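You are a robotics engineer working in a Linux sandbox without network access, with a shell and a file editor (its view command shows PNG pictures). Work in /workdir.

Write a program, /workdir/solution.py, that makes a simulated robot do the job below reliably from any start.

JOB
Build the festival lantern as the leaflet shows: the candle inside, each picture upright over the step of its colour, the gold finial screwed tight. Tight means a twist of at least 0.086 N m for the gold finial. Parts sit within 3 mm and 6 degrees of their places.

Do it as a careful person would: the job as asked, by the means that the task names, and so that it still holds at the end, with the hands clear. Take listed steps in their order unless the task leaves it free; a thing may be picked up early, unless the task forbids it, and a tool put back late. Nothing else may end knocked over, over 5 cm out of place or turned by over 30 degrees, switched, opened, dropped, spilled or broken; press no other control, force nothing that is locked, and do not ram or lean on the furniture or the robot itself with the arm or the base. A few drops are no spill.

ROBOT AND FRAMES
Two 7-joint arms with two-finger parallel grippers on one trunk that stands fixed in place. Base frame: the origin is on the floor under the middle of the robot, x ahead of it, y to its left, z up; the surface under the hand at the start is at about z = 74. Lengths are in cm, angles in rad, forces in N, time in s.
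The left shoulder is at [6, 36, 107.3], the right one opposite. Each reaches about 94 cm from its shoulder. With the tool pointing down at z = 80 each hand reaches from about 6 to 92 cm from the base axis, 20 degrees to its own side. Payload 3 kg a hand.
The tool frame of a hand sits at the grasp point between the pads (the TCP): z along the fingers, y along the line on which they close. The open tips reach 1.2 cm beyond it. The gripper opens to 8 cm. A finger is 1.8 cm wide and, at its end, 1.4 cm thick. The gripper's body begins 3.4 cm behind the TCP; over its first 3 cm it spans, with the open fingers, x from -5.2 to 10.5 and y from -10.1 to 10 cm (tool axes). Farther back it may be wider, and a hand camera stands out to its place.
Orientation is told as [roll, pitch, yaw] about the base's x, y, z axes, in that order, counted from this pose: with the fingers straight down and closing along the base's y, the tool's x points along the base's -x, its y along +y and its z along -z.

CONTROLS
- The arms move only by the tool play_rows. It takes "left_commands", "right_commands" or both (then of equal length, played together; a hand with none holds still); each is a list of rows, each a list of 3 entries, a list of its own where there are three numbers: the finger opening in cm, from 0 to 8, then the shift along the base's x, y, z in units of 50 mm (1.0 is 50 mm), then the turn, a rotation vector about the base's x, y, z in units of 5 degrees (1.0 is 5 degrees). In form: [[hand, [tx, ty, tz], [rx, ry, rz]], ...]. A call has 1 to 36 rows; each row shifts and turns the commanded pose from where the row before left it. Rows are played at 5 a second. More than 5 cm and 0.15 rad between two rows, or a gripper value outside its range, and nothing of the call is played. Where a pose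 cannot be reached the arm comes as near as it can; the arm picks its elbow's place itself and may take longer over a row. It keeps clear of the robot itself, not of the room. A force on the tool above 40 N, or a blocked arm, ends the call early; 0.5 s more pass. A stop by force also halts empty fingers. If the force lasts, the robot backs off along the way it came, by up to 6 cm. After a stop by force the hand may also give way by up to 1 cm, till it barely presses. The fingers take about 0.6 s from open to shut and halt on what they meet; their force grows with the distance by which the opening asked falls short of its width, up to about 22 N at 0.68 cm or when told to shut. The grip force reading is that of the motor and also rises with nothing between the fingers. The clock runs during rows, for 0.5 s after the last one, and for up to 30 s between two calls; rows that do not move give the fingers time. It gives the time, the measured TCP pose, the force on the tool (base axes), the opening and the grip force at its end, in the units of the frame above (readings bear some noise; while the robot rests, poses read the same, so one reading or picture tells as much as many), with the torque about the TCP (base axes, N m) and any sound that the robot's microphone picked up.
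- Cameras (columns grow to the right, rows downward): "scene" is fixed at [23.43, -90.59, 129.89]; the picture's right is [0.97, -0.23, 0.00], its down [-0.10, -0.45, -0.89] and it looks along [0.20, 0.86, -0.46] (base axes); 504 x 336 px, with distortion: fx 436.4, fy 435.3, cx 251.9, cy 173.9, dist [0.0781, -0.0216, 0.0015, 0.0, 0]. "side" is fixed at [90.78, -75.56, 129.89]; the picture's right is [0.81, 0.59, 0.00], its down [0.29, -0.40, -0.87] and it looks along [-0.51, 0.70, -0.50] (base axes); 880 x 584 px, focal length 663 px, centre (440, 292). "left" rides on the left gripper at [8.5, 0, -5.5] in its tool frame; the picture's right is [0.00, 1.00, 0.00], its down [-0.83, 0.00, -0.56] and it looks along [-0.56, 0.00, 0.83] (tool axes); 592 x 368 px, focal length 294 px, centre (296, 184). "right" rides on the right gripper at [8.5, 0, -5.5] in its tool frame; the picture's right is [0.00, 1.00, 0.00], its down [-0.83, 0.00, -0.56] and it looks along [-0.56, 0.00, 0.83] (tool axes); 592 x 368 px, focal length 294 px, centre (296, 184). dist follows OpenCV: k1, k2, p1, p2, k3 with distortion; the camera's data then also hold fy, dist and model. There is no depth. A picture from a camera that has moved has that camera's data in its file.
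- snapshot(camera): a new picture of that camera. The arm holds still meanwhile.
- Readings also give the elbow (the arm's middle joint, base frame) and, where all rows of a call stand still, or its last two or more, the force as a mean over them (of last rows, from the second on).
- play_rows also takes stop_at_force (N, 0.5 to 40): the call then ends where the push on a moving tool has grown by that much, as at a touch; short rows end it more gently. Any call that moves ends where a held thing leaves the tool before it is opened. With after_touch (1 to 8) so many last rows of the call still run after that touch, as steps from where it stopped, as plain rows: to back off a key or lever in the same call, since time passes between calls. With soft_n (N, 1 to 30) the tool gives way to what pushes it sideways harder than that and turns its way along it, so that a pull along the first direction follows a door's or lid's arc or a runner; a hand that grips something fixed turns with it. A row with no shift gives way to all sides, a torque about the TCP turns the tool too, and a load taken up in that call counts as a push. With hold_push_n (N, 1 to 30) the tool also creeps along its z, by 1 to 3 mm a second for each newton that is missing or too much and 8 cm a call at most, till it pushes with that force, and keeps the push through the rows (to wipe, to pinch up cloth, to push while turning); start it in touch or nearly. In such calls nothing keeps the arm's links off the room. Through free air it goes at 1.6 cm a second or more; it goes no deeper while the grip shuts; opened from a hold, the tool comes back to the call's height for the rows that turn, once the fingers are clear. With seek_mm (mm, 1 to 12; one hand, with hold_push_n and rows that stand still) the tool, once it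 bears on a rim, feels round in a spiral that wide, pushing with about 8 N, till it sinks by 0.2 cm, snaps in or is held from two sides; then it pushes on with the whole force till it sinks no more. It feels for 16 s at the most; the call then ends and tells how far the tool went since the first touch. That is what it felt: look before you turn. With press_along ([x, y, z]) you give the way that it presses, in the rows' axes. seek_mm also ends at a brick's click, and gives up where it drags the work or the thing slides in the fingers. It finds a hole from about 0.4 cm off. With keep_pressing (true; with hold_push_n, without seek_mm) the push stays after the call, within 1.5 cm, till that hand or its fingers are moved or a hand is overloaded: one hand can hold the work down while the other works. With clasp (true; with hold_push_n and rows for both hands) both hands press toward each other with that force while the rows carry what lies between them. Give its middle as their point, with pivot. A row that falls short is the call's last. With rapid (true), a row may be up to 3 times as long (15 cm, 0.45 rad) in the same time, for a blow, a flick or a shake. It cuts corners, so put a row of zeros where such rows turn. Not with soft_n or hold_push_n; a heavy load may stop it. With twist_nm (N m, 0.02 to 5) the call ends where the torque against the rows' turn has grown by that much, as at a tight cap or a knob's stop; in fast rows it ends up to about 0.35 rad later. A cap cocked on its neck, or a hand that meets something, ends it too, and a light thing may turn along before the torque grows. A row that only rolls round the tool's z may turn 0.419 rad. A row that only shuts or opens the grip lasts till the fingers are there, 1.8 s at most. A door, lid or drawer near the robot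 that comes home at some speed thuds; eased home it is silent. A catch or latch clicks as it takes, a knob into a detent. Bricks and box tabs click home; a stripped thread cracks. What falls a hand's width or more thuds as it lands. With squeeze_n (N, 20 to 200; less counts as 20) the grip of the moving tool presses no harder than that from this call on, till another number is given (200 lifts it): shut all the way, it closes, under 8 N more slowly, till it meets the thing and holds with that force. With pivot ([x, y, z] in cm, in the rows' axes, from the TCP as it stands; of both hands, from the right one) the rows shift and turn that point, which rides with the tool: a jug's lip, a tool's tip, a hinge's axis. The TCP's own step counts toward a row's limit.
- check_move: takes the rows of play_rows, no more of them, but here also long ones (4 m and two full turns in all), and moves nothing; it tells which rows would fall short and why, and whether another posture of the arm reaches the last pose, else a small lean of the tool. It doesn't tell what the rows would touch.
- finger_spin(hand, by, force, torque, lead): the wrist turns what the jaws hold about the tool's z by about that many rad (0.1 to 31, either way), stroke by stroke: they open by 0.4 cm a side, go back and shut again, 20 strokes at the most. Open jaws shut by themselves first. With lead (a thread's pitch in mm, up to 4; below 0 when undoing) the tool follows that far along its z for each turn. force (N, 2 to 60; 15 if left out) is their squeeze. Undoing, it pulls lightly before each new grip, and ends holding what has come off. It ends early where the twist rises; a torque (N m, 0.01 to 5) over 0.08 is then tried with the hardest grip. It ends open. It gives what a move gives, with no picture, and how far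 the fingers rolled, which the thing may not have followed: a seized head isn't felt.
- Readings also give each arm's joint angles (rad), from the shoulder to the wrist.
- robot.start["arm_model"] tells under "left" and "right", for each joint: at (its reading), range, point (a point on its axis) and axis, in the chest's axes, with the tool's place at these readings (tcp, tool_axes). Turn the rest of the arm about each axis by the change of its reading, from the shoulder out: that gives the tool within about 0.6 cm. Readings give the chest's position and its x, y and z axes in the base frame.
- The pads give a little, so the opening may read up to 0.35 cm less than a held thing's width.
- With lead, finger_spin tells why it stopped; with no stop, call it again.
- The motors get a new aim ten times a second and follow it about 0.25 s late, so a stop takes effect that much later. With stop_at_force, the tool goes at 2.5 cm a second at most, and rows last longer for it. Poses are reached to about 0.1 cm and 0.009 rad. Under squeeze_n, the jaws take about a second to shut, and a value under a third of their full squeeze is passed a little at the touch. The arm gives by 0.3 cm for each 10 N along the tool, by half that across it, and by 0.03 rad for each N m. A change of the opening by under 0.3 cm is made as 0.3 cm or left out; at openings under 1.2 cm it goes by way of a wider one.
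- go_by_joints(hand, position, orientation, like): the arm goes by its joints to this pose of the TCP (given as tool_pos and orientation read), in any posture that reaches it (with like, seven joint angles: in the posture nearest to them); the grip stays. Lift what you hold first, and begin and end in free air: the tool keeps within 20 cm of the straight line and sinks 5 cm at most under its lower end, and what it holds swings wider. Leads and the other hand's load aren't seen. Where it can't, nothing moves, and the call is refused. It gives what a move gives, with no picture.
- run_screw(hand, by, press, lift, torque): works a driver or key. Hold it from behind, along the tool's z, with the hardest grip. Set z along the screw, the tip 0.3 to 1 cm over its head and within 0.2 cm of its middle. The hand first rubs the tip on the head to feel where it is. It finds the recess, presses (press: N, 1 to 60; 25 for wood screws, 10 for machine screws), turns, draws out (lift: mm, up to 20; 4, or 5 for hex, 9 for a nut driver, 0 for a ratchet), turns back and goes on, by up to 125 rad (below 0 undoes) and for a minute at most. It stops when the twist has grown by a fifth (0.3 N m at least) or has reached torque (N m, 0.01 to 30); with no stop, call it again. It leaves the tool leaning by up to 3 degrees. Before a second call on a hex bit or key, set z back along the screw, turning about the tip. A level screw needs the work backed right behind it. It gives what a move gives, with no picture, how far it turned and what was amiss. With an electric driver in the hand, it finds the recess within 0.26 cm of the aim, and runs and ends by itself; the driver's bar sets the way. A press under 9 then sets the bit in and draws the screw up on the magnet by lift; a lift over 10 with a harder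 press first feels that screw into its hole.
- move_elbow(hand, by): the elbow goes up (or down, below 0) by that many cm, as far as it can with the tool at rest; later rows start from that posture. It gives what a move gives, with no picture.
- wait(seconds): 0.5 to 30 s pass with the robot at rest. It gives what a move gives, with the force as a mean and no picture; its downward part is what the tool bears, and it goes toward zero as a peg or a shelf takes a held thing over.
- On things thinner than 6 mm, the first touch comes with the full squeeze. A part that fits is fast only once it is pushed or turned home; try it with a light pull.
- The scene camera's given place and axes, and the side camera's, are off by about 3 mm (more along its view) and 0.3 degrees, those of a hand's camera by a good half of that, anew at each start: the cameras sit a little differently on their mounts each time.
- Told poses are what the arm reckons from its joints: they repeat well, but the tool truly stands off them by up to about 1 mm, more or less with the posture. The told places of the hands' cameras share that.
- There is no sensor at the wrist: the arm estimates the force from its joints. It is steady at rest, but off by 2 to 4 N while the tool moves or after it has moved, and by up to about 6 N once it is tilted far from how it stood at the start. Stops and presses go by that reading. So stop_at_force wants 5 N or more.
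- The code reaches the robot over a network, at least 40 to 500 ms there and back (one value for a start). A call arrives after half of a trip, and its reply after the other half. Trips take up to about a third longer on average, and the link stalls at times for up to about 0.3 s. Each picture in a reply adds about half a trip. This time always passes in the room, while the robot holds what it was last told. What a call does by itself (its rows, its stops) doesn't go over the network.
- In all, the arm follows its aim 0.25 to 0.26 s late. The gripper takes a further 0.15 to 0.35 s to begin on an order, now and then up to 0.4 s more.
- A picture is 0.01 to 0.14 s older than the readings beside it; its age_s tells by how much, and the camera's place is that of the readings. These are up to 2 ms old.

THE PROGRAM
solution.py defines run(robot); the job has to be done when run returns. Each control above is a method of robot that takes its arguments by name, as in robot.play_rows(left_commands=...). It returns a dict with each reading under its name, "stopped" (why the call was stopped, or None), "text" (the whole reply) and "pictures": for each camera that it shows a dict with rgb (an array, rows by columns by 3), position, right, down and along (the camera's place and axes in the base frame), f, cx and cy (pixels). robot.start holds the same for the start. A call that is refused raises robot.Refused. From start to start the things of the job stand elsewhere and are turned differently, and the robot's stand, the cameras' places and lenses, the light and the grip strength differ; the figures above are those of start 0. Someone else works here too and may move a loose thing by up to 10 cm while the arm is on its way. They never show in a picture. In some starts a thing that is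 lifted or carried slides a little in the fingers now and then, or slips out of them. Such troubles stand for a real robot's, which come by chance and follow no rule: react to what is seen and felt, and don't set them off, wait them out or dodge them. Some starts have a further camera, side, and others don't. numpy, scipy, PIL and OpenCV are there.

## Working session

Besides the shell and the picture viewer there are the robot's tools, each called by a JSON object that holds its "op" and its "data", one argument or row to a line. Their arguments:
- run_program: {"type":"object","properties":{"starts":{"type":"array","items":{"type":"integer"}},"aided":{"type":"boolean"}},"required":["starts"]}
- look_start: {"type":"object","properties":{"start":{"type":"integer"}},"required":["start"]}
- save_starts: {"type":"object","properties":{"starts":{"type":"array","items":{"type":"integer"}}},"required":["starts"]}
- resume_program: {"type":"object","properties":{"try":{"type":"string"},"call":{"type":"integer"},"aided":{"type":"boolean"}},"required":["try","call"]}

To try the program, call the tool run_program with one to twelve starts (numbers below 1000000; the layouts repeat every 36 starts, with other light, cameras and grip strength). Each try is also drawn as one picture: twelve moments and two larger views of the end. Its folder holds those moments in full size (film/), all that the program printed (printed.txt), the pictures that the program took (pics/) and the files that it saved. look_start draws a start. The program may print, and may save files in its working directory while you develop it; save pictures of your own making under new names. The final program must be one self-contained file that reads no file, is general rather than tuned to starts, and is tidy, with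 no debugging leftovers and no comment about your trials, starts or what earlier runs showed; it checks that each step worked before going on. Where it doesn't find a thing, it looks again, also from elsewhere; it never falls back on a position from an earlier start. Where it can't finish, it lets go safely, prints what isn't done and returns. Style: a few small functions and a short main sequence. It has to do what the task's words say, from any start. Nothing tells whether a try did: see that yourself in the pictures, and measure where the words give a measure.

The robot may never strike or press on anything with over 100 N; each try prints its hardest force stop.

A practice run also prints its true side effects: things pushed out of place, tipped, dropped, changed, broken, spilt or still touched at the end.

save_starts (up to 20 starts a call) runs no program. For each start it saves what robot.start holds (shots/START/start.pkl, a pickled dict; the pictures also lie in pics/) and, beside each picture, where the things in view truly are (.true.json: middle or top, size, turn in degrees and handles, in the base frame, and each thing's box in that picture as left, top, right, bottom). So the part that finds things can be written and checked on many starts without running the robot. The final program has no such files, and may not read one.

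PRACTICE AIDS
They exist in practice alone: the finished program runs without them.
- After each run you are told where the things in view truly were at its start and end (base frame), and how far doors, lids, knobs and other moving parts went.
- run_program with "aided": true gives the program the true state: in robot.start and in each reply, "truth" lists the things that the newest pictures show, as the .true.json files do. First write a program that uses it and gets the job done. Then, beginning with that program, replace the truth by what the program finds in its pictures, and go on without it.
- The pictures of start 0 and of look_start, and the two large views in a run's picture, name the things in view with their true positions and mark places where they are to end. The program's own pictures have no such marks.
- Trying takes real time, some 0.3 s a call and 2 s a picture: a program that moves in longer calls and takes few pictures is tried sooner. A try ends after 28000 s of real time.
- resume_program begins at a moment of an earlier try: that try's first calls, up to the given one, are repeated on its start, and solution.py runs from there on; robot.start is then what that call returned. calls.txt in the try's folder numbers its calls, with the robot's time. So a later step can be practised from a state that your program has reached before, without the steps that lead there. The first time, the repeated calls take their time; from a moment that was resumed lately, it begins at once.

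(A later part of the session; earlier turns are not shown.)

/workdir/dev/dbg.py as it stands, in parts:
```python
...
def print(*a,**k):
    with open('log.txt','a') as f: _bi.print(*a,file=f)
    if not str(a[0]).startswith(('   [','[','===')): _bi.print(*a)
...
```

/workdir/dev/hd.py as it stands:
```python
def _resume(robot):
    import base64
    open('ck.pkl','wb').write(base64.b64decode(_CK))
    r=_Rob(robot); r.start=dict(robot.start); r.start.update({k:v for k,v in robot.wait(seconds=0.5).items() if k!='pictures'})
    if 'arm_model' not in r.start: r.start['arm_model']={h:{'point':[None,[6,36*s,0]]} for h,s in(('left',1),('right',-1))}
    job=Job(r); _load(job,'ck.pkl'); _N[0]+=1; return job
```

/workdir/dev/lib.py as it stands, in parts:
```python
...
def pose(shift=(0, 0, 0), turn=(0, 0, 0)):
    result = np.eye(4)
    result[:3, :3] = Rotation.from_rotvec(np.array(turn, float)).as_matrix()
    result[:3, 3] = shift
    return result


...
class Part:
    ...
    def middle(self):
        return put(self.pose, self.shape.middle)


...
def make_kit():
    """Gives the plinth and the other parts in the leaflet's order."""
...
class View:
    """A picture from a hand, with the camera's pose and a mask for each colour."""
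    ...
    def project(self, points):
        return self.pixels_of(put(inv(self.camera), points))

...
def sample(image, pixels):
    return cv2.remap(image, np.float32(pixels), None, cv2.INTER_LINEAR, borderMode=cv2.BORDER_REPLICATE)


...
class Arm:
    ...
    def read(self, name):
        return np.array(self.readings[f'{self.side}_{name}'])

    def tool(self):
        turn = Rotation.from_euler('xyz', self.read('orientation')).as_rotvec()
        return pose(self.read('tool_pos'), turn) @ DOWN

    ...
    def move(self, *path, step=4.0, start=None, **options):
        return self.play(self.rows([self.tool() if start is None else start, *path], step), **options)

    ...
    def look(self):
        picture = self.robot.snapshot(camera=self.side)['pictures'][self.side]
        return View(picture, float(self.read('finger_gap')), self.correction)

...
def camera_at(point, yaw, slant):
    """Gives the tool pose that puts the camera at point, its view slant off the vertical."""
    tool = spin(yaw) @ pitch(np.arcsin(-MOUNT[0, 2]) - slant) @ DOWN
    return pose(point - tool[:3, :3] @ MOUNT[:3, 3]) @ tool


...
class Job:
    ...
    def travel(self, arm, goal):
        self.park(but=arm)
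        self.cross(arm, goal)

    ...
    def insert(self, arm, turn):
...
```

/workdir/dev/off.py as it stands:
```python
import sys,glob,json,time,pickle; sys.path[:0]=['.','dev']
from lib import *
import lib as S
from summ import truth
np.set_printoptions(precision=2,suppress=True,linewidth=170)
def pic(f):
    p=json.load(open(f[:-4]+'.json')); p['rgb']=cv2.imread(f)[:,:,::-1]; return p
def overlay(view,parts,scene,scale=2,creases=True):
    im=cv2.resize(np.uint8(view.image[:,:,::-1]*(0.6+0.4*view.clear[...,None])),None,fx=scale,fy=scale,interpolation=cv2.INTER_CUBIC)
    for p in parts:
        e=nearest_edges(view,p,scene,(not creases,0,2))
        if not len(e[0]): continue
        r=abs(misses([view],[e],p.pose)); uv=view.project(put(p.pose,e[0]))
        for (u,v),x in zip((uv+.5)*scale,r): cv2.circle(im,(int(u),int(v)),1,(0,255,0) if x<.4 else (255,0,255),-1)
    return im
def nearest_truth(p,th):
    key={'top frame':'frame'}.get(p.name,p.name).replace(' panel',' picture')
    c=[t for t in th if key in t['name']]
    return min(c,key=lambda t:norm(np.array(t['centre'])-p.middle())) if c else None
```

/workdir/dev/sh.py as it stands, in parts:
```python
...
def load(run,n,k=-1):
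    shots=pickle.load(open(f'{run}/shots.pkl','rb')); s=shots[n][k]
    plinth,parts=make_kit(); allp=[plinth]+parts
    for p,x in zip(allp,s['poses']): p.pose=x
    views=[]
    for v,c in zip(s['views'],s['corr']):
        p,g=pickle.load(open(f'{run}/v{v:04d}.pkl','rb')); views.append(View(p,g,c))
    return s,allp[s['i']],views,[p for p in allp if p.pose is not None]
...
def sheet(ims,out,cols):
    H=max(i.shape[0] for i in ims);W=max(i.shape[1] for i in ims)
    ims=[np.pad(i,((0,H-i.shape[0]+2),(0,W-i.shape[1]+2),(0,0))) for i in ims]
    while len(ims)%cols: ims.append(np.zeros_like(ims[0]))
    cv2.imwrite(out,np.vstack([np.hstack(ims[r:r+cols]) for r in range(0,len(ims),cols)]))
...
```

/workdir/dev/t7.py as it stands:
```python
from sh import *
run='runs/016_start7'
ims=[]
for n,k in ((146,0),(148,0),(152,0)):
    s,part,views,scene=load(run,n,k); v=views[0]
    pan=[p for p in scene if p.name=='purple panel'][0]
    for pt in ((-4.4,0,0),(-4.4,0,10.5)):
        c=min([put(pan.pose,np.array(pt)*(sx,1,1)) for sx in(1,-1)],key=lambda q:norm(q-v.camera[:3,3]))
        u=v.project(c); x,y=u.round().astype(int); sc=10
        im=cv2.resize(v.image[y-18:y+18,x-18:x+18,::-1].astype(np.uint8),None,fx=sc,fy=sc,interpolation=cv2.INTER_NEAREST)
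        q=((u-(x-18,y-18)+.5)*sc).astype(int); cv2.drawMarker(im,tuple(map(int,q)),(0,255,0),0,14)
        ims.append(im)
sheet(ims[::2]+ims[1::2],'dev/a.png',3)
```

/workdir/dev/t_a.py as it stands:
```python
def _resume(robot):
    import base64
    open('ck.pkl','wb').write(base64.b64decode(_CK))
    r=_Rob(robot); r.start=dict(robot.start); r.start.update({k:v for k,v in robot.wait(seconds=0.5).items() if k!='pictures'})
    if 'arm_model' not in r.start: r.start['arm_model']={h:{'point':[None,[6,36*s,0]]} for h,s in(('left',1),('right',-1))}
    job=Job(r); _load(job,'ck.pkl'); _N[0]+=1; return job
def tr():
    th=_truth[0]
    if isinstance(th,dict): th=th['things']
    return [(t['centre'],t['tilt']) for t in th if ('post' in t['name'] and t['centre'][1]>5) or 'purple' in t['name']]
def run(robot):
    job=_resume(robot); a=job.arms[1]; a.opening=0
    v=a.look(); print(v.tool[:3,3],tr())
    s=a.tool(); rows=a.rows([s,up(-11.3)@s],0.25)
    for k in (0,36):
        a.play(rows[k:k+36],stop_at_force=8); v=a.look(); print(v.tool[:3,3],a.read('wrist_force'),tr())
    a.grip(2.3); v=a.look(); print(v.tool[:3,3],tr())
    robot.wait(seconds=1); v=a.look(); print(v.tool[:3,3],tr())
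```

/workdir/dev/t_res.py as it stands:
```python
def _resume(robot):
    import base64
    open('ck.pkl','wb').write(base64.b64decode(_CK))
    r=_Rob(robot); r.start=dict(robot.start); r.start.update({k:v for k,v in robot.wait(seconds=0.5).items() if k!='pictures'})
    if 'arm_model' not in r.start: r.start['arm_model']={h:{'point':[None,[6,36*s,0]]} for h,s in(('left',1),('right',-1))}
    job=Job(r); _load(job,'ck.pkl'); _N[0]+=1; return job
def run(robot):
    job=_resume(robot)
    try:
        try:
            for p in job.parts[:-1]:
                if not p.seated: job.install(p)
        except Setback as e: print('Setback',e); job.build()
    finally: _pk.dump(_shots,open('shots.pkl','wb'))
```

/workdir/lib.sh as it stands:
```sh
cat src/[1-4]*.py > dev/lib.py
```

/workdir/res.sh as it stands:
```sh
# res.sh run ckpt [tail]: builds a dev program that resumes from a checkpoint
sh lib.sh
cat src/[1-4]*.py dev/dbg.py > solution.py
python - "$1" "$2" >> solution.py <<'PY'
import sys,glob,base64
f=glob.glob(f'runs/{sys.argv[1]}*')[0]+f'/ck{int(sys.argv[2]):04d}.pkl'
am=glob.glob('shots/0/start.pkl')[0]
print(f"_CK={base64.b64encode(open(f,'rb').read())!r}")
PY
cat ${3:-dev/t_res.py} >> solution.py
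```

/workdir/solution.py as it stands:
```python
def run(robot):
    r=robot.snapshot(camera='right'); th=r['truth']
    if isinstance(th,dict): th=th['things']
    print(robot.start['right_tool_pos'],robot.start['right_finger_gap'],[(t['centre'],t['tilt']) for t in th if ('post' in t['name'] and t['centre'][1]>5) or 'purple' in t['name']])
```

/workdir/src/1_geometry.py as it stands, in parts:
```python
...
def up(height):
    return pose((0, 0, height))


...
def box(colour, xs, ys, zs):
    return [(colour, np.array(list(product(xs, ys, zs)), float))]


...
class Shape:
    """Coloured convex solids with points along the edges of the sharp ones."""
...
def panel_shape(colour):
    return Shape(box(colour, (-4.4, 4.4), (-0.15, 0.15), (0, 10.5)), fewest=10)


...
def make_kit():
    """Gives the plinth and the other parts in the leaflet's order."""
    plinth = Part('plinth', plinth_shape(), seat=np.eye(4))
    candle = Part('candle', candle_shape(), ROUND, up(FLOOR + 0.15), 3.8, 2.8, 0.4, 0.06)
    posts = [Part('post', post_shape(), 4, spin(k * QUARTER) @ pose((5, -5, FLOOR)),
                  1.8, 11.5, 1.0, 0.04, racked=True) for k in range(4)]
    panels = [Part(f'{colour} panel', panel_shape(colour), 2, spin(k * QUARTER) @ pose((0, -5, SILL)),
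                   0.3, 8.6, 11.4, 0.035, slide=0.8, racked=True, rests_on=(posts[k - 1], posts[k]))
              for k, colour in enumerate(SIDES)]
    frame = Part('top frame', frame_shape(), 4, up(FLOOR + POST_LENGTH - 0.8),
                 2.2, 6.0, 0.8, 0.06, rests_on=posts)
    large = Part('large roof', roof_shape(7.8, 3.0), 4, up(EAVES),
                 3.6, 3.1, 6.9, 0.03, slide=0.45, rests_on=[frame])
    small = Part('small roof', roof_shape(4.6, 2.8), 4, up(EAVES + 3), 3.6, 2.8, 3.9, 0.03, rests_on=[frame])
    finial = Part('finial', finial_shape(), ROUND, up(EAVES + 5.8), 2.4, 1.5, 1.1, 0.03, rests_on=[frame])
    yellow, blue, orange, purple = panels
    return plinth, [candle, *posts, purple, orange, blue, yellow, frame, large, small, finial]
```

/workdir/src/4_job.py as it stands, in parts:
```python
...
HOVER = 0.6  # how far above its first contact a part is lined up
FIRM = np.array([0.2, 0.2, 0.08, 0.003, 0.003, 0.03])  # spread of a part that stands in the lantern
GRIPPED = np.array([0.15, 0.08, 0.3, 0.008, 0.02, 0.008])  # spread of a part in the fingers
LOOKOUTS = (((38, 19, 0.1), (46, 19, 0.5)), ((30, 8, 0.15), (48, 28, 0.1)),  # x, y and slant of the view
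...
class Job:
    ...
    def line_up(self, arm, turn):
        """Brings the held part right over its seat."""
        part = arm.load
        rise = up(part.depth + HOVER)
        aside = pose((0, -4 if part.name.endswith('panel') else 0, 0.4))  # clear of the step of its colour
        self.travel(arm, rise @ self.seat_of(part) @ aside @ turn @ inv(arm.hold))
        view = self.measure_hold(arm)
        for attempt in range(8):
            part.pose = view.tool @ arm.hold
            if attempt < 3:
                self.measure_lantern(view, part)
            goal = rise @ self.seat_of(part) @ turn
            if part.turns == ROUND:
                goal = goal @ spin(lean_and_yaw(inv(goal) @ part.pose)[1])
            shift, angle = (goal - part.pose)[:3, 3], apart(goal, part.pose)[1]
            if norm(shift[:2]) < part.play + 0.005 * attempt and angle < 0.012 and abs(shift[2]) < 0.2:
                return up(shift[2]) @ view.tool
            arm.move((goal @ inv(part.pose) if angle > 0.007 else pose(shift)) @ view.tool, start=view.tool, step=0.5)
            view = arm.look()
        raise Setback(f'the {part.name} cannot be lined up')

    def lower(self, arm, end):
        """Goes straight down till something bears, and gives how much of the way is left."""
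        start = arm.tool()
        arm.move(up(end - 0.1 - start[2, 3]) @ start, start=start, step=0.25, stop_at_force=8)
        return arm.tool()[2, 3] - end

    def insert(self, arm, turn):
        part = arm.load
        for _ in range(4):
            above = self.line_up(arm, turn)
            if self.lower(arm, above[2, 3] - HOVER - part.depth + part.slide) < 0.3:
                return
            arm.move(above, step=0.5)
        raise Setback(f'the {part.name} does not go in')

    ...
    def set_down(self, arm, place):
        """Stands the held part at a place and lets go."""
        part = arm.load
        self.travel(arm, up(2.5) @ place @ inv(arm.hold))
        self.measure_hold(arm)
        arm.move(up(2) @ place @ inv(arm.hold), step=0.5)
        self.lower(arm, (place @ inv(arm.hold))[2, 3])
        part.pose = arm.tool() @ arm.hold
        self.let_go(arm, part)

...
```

View /workdir/dev/a.png

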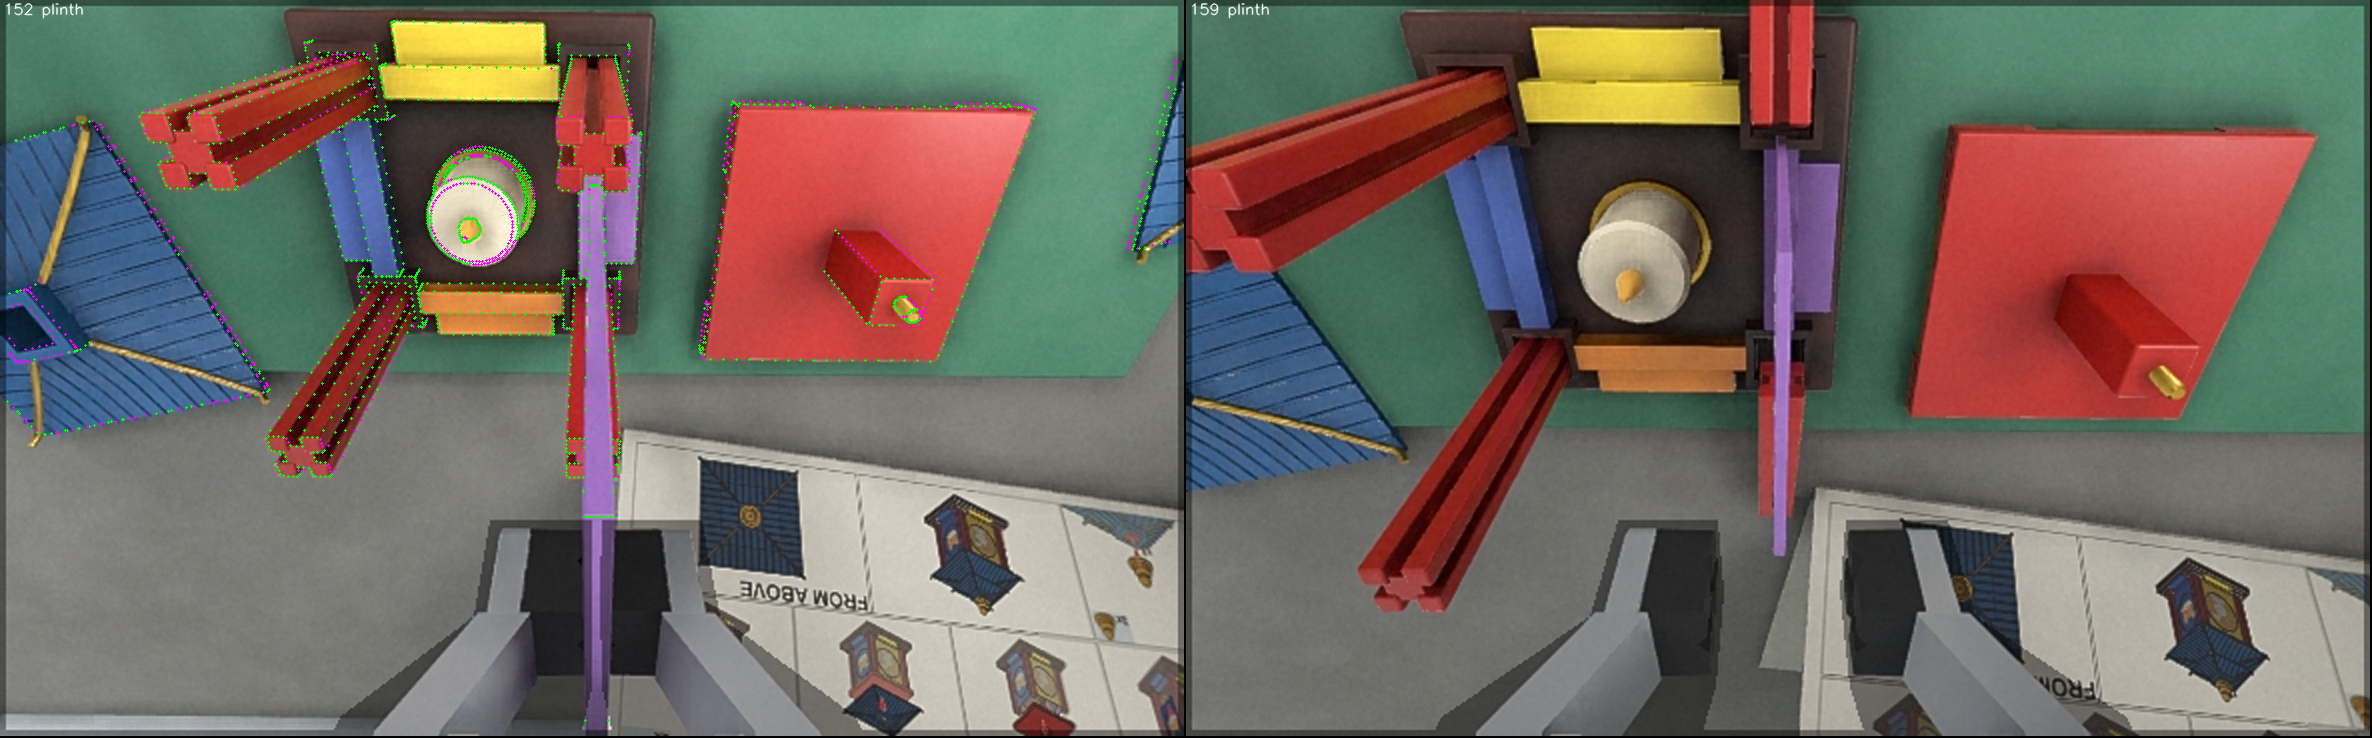

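```bash
cd /workdir && python dev/t7.py && echo done
```

```text
done
```

View /workdir/dev/a.png

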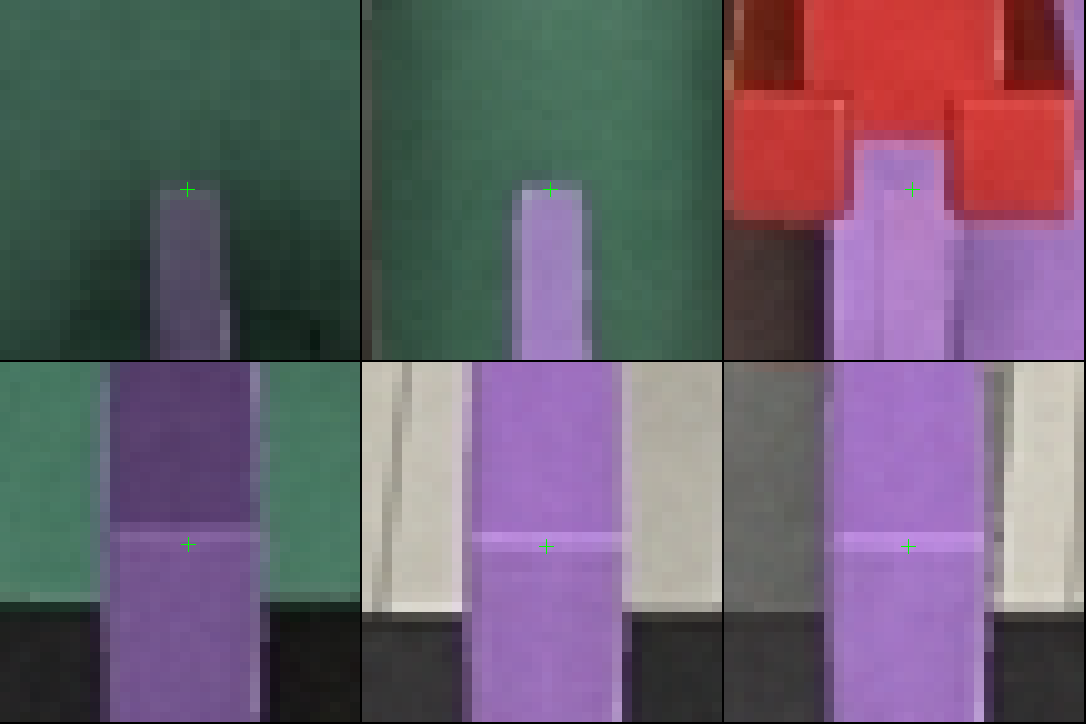

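```bash
cd /workdir && ls runs/017_start7/pics | head -8; python - <<'E'
import pickle,sys
sys.path.insert(0,'dev')
from sh import *
ims=[]
for n in (137,143,149,153,157,159):
    p,g=pickle.load(open(f'runs/017_start7/v{n:04d}.pkl','rb')); th=p['truth']
    if isinstance(th,dict): th=th['things']
    if n==137: print([t for t in th if 'purple' in t['name'] or 'post' in t['name']][:5])
    ims.append(cv2.resize(p['rgb'][:,196:396,::-1],None,fx=2,fy=2,interpolation=cv2.INTER_CUBIC))
sheet(ims,'dev/a.png',6)
E
```

```text
182_right.json
182_right.png
184_right.json
184_right.png
186_right.json
186_right.png
187_side.json
187_side.png
[{'name': 'lantern post', 'centre': [57.0, -1.2, 82.8], 'size': [1.8, 1.8, 12.4], 'yaw': -89.0, 'tilt': 0, 'foot_top_z': [76.6, 89.0]}, {'name': 'lantern post', 'centre': [56.8, 8.7, 82.8], 'size': [1.8, 1.8, 12.4], 'yaw': -89.0, 'tilt': 0, 'foot_top_z': [76.6, 89.0]}, {'name': 'lantern post', 'centre': [46.8, 8.5, 82.8], 'size': [1.8, 1.8, 12.4], 'yaw': -89.0, 'tilt': 1, 'foot_top_z': [76.6, 89.0]}, {'name': 'lantern post', 'centre': [47.0, -1.4, 82.8], 'size': [1.8, 1.8, 12.4], 'yaw': -89.0, 'tilt': 0, 'foot_top_z': [76.6, 89.0]}, {'name': 'purple picture panel', 'centre': [51.6, 8.7, 93.0], 'size': [8.8, 0.3, 10.5], 'yaw': 2.0, 'tilt': 1, 'foot_top_z': [87.7, 98.3]}]
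```

View /workdir/dev/a.png

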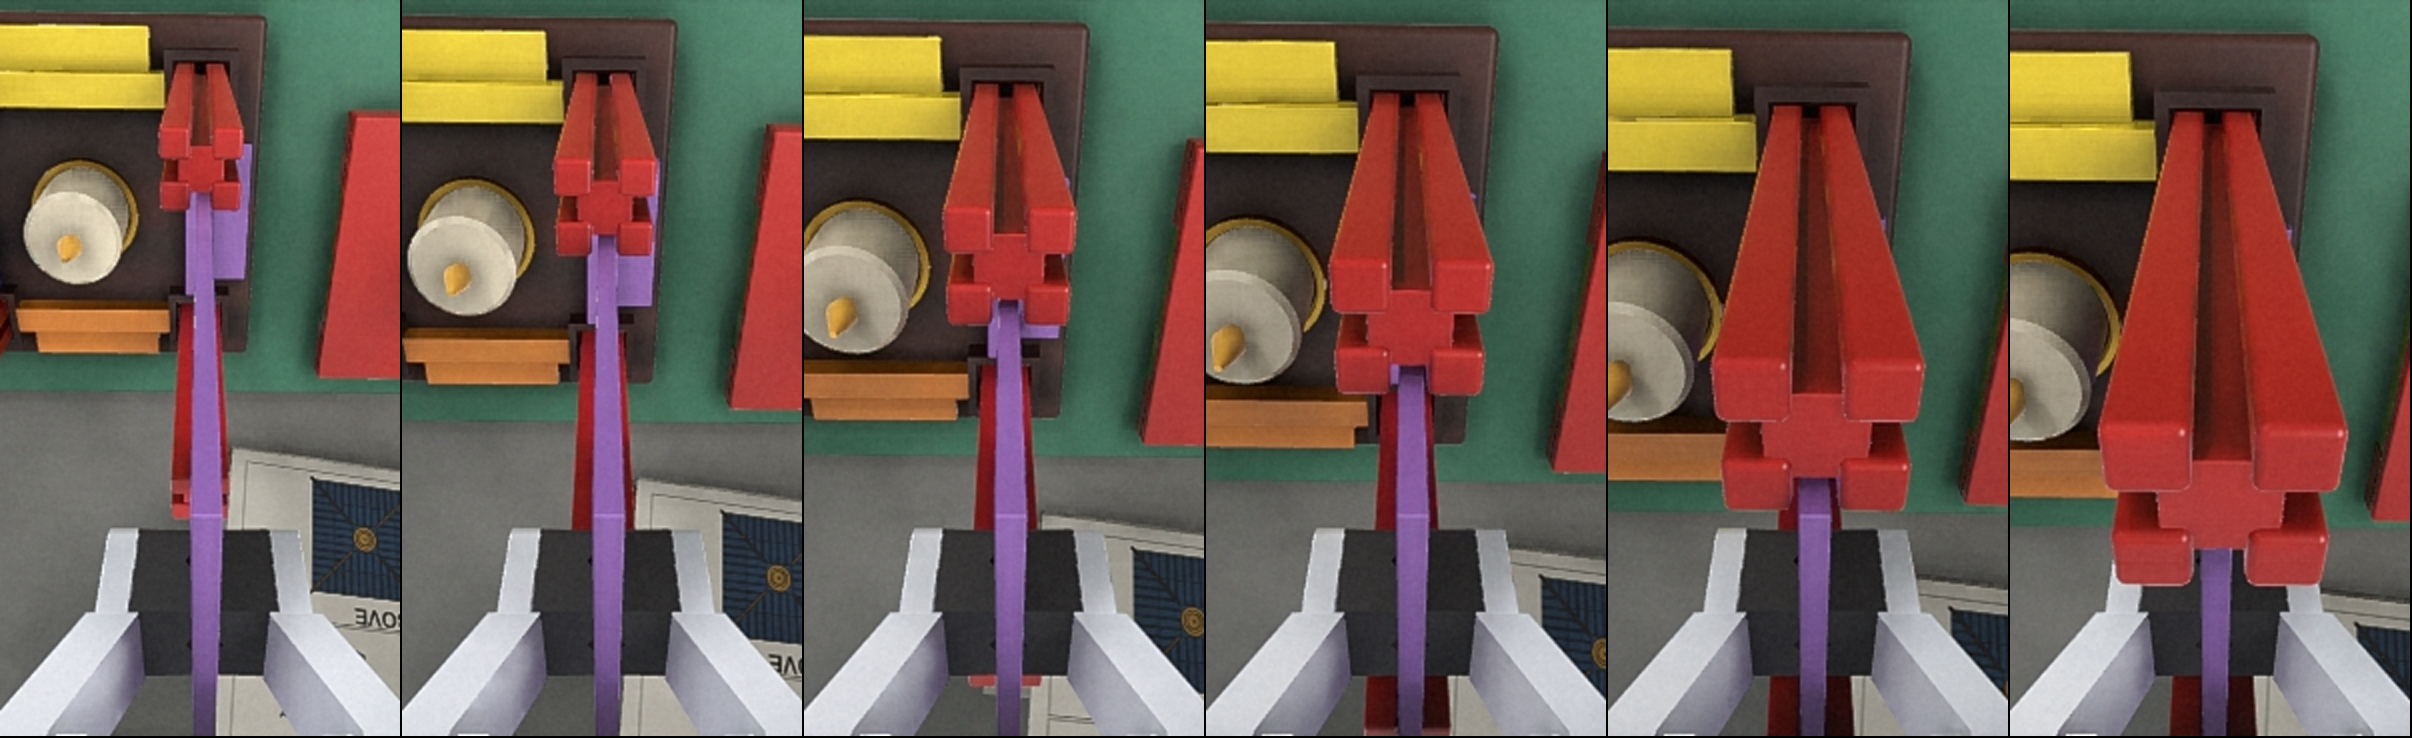

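```bash
cd /workdir && ls runs/017_start7/pics | grep png | tr '\n' ' '; python - <<'E'
import pickle,sys,glob
sys.path.insert(0,'dev')
from sh import *
ims=[]
f=sorted(glob.glob('runs/017_start7/pics/*side.png'))[0]
im=cv2.imread(f); ims.append(im)
for n in (136,172):
    p,g=pickle.load(open(f'runs/016_start7/v{n:04d}.pkl','rb')); ims.append(cv2.resize(p['rgb'][:,:,::-1],None,fx=1.5,fy=1.5,interpolation=cv2.INTER_CUBIC))
p,g=pickle.load(open(f'runs/016_start7/v0186.pkl','rb')); ims.append(cv2.resize(p['rgb'][:,:,::-1],None,fx=1.5,fy=1.5,interpolation=cv2.INTER_CUBIC))
sheet(ims,'dev/a.png',2)
E
```

```text
182_right.png 184_right.png 186_right.png 187_side.png 189_right.png 190_side.png 192_right.png 193_side.png 195_right.png 196_side.png 198_right.png 199_side.png 202_right.png 203_side.png 205_right.png 206_side.png 208_right.png 209_side.png 211_right.png 212_side.png 214_right.png 215_side.png 217_right.png 218_side.png 220_right.png 221_side.png 224_right.png 225_side.png 
```

View /workdir/dev/a.png

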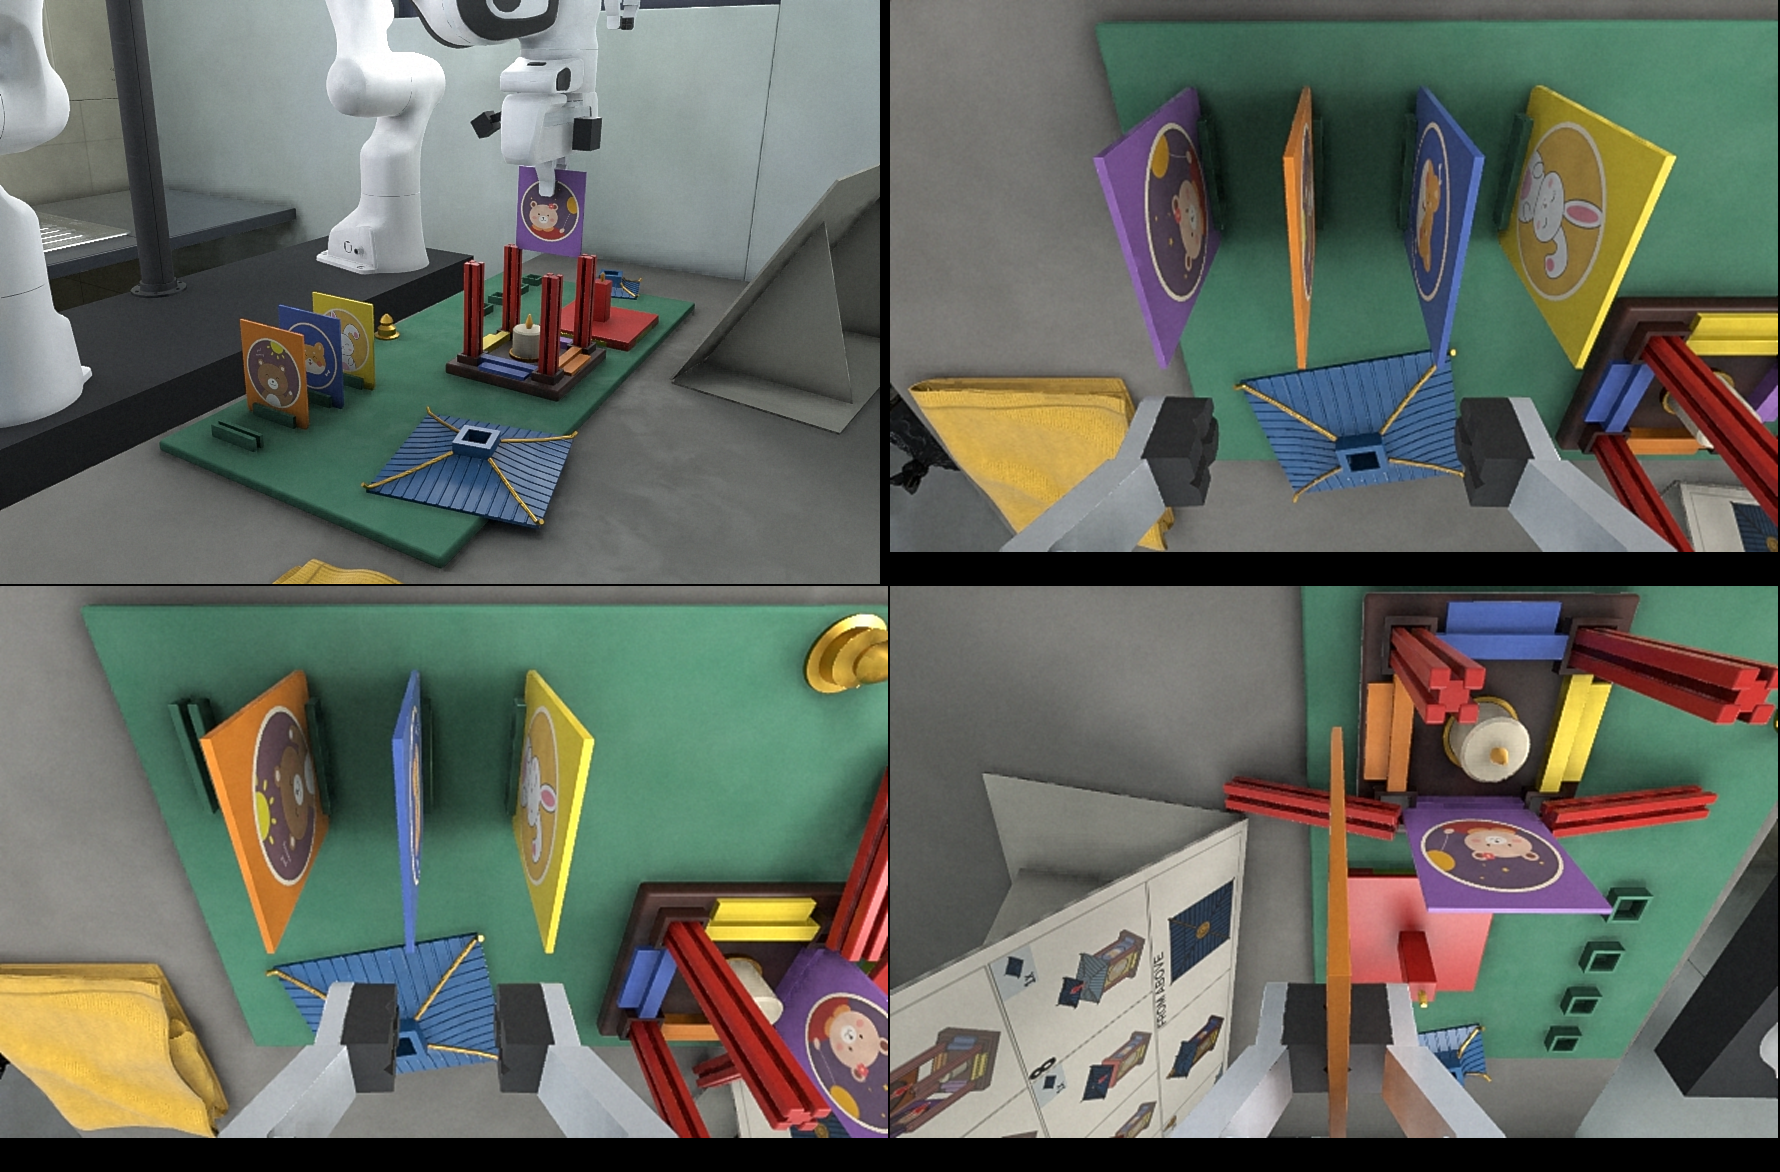

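```bash
cd /workdir && python - <<'E'
import pickle,sys,glob
sys.path.insert(0,'dev')
from sh import *
ims=[]
f=sorted(glob.glob('runs/017_start7/pics/*side.png'))[0]
im=cv2.imread(f); ims.append(cv2.resize(im[160:270,495:605],None,fx=7,fy=7,interpolation=cv2.INTER_CUBIC))
ims.append(cv2.resize(im[310:435,225:335],None,fx=6,fy=6,interpolation=cv2.INTER_CUBIC))
p,g=pickle.load(open(f'runs/016_start7/v0172.pkl','rb')); ims.append(cv2.resize(p['rgb'][45:125,130:230,::-1],None,fx=7,fy=7,interpolation=cv2.INTER_CUBIC))
p,g=pickle.load(open(f'runs/016_start7/v0136.pkl','rb')); ims.append(cv2.resize(p['rgb'][45:180,395:530,::-1],None,fx=5,fy=5,interpolation=cv2.INTER_CUBIC))
sheet(ims,'dev/a.png',2)
E
```

```text
(no output)
```

View /workdir/dev/a.png

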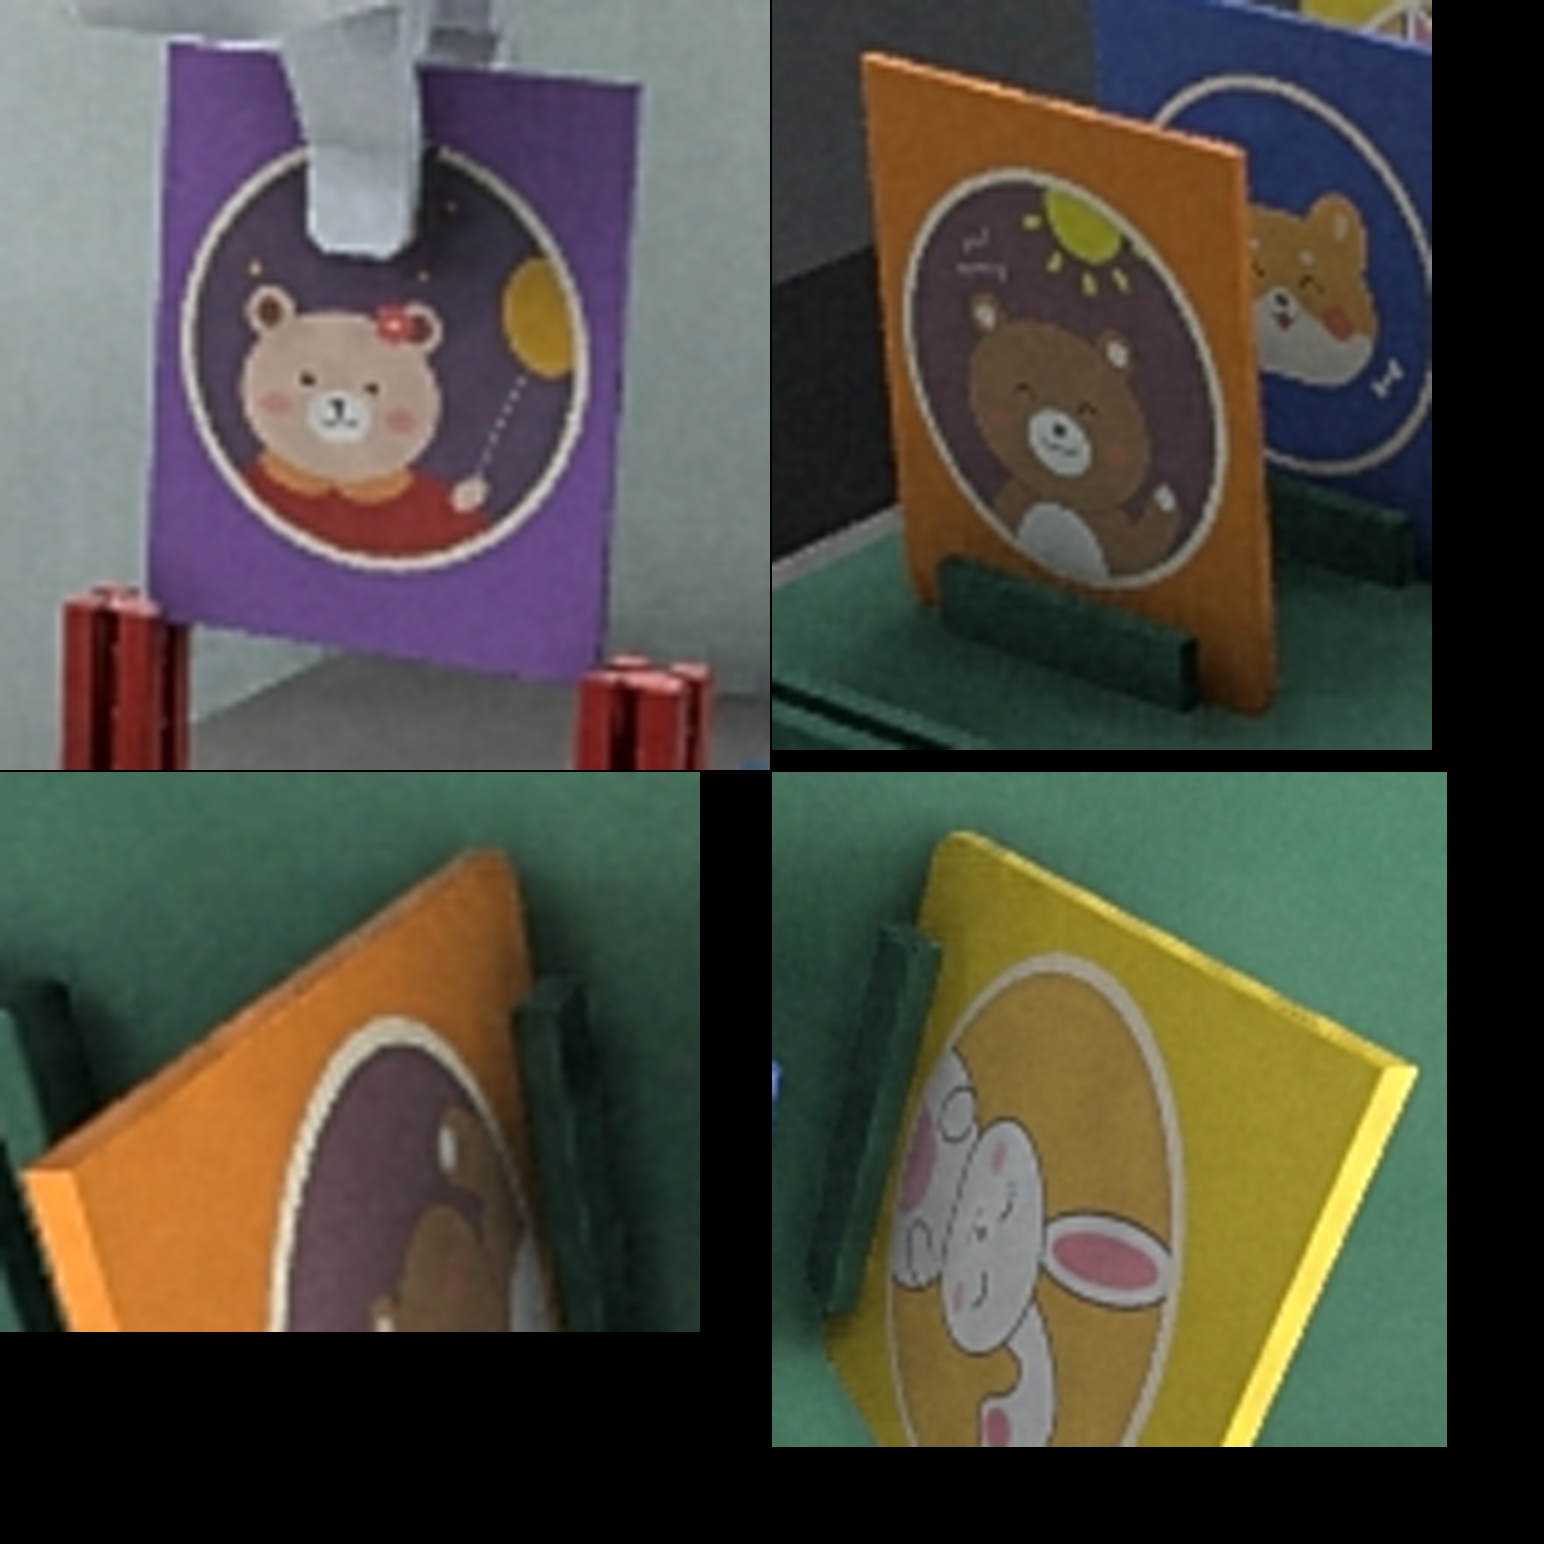

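```bash
cd /workdir && cp dev/hd.py dev/t_a.py && cat >> dev/t_a.py <<'E'
def run(robot):
    job=_resume(robot); a=job.arms[1]
    for p,yaw,sl in (((36.5,-46,90),np.pi/2,1.0),((33,-44,88),np.pi/2,1.0)):
        job.travel(a,camera_at(np.array(p),yaw,sl)); v=a.look(); print(v.n)
E
sh res.sh 014 131 dev/t_a.py
```

```text
(no output)
```

{"op": "resume_program", "data": {
  "try": "014_start7",
  "call": 131,
  "aided": true
}}

```text
start 7: the program ran to its end; ended at 199 s after 6 calls; force stops 0; side effects: none; picture: runs/020_start7/film.png
truly, at the start (base frame, cm): lantern plinth middle [51.9, 3.6, 76.4], turned -89.0 degrees; battery candle middle [30.3, 15.0, 77.8], turned 27.0 degrees; lantern post middle [36.3, 35.8, 81.4], turned -89.0 degrees; lantern post middle [36.4, 29.8, 81.4], turned -89.0 degrees; lantern post middle [36.5, 23.8, 81.4], turned -89.0 degrees; lantern post middle [36.7, 17.8, 81.4], turned -89.0 degrees; yellow picture panel middle [36.2, -12.7, 80.4], turned 1.0 degrees; blue picture panel middle [36.3, -18.3, 80.4], turned 1.0 degrees; orange picture panel middle [36.4, -23.9, 80.4], turned 1.0 degrees; purple picture panel middle [36.5, -29.5, 80.4], turned 1.0 degrees; top frame middle [54.1, 21.4, 79.3], turned -89.0 degrees; large roof middle [58.7, -20.0, 76.7], turned -76.0 degrees; small roof middle [48.5, 39.9, 76.6], turned -74.0 degrees; gold finial middle [30.9, 2.1, 76.8], turned -39.0 degrees; lantern leaflet middle [80.3, 30.3, 87.3], turned -99.0 degrees; green craft board middle [45.9, 3.5, 75.3], turned -89.0 degrees
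truly, at the end (base frame, cm): lantern plinth middle [51.9, 3.6, 76.4], turned -89.0 degrees; battery candle middle [51.9, 3.6, 79.4], turned -6.0 degrees; lantern post middle [57.0, -1.2, 82.8], turned -89.0 degrees; lantern post middle [56.8, 8.7, 82.8], turned -89.0 degrees; lantern post middle [46.8, 8.5, 82.8], turned -89.0 degrees; lantern post middle [47.0, -1.4, 82.8], turned -89.0 degrees; yellow picture panel middle [36.2, -12.7, 80.4], turned 1.0 degrees; blue picture panel middle [36.3, -18.3, 80.4], turned 1.0 degrees; orange picture panel middle [36.4, -23.9, 80.4], turned 1.0 degrees; purple picture panel middle [36.5, -29.5, 80.4], turned 1.0 degrees; top frame middle [54.1, 21.4, 79.3], turned -89.0 degrees; large roof middle [58.7, -20.0, 76.7], turned -76.0 degrees; small roof middle [48.5, 39.9, 76.6], turned -74.0 degrees; gold finial middle [30.9, 2.1, 76.8], turned -39.0 degrees; yellow t-shirt middle [66.6, -46.1, 75.2], its own corners (two of the hem, then the upper outer ends) [[54.1, -39.0, 74.2], [55.4, -38.7, 75.2], [64.2, -47.2, 75.6], [64.7, -48.8, 74.5]], the middle of its top edge [56.9, -53.3, 74.9], 25% lying open; green craft board middle [45.9, 3.5, 75.3], turned -89.0 degrees
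135
137
```

```bash
cd /workdir && cat > dev/t7.py <<'E'
from sh import *
c=pickle.load(open('runs/014_start7/ck0131.pkl','rb'))
plinth,parts=make_kit(); pan=parts[5]; ims=[]
for n in (135,137):
    p,g=pickle.load(open(f'runs/020_start7/v{n:04d}.pkl','rb')); v=View(p,g,c['corr'][1])
    pan.pose=c['poses'][6][0]; fit(pan,[v],[pan],np.array([.3,.3,.3,.003,.003,.02]))
    print(pan.middle())
    # rectify the front face
    xs=np.arange(-5,5,0.01); zs=np.arange(3,-.5,-0.01)
    y=-0.15 if put(pan.pose,(0,-1,0))[1]<pan.pose[1,3] else 0.15
    P=np.stack(np.broadcast_arrays(xs[None],y,zs[:,None]),-1)
    im=np.uint8(np.clip(sample(v.image,v.project(put(pan.pose,P)))[:,:,::-1]*1.6,0,255)).copy()
    for x in (-4.4,-4.1,4.1,4.4): cv2.line(im,(int((x+5)*100),0),(int((x+5)*100),350),(0,255,255),1)
    for z in (0,.3,.6,.9): cv2.line(im,(0,int((3-z)*100)),(1000,int((3-z)*100)),(0,255,255),1)
    ims.append(im)
sheet(ims,'dev/a.png',1)
E
python dev/t7.py
```

```text
[ 36.4  -29.17  80.41]
[ 36.41 -29.34  80.52]
```

View /workdir/dev/a.png

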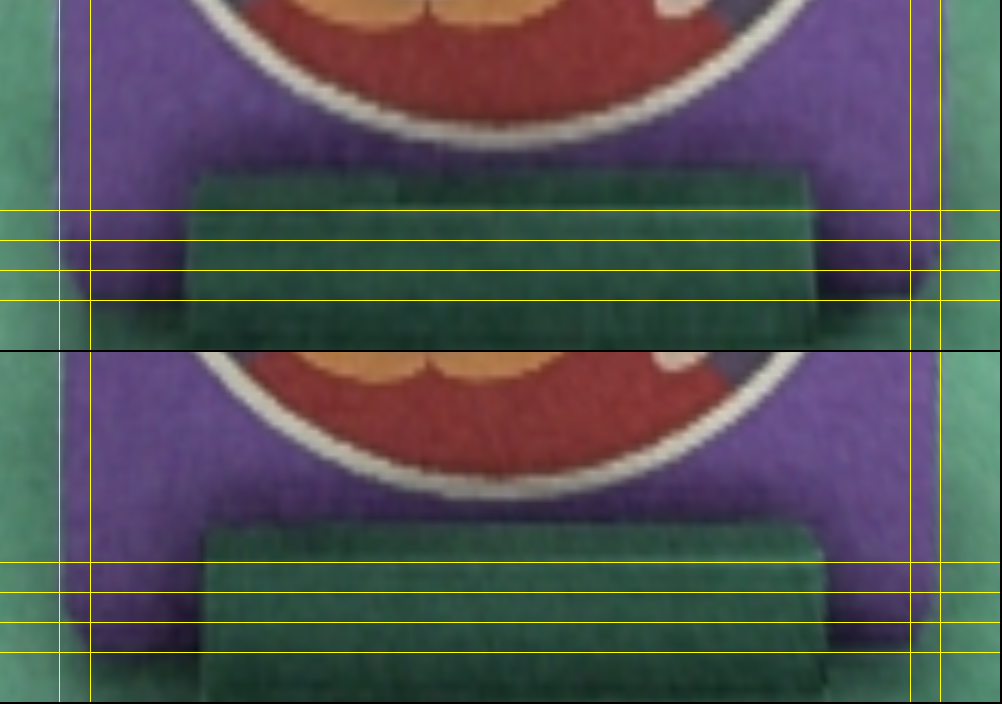

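```bash
cd /workdir && python - <<'E'
import re
def sub(f,a,b):
    s=open(f).read(); assert a in s,a; open(f,'w').write(s.replace(a,b))
sub('src/1_geometry.py',"""    return Shape(box(colour, (-4.4, 4.4), (-0.15, 0.15), (0, 10.5)), fewest=10)""",
"""    profile = ((4.15, 0), (4.4, 0.5), (4.4, 10.5))
    corners = [(side * x, y, z) for side, y, (x, z) in product((-1, 1), (-0.15, 0.15), profile)]
    return Shape([(colour, np.array(corners))], fewest=10)""")
sub('src/1_geometry.py',"0.035, slide=0.8, racked","0.035, racked")
sub('src/4_job.py','''    def lower(self, arm, end):
        """Goes straight down till something bears, and gives how much of the way is left."""
        start = arm.tool()
        arm.move(up(end - 0.1 - start[2, 3]) @ start, start=start, step=0.25, stop_at_force=8)
        return arm.tool()[2, 3] - end
''','''    def lower(self, arm, start, end):
        """Goes down to the end pose or till something bears, and gives how much of the way is left."""
        if start[2, 3] - end[2, 3] > 4:
            if not arm.move(up(2) @ end, start=start, step=0.3, stop_at_force=8):
                return arm.tool()[2, 3] - end[2, 3]
            start = arm.look().tool
        arm.move(up(-0.1) @ end, start=start, step=0.15, stop_at_force=8)
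        return arm.tool()[2, 3] - end[2, 3]
''')
sub('src/4_job.py','''            above = self.line_up(arm, turn)
            if self.lower(arm, above[2, 3] - HOVER - part.depth + part.slide) < 0.3:''','''            above, goal = self.line_up(arm, turn)
            if self.lower(arm, above, up(part.slide - HOVER - part.depth) @ goal) < 0.3:''')
sub('src/4_job.py','''                return up(shift[2]) @ view.tool''','''                return view.tool, pose(shift) @ view.tool''')
sub('src/4_job.py','''        self.lower(arm, (place @ inv(arm.hold))[2, 3])''','''        self.lower(arm, arm.tool(), place @ inv(arm.hold))''')
sub('src/4_job.py','np.array([0.15, 0.08, 0.3, 0.008, 0.02, 0.008])','np.array([0.15, 0.08, 0.3, 0.008, 0.012, 0.008])')
E
sh res.sh 014 131
```

```text
(no output)
```

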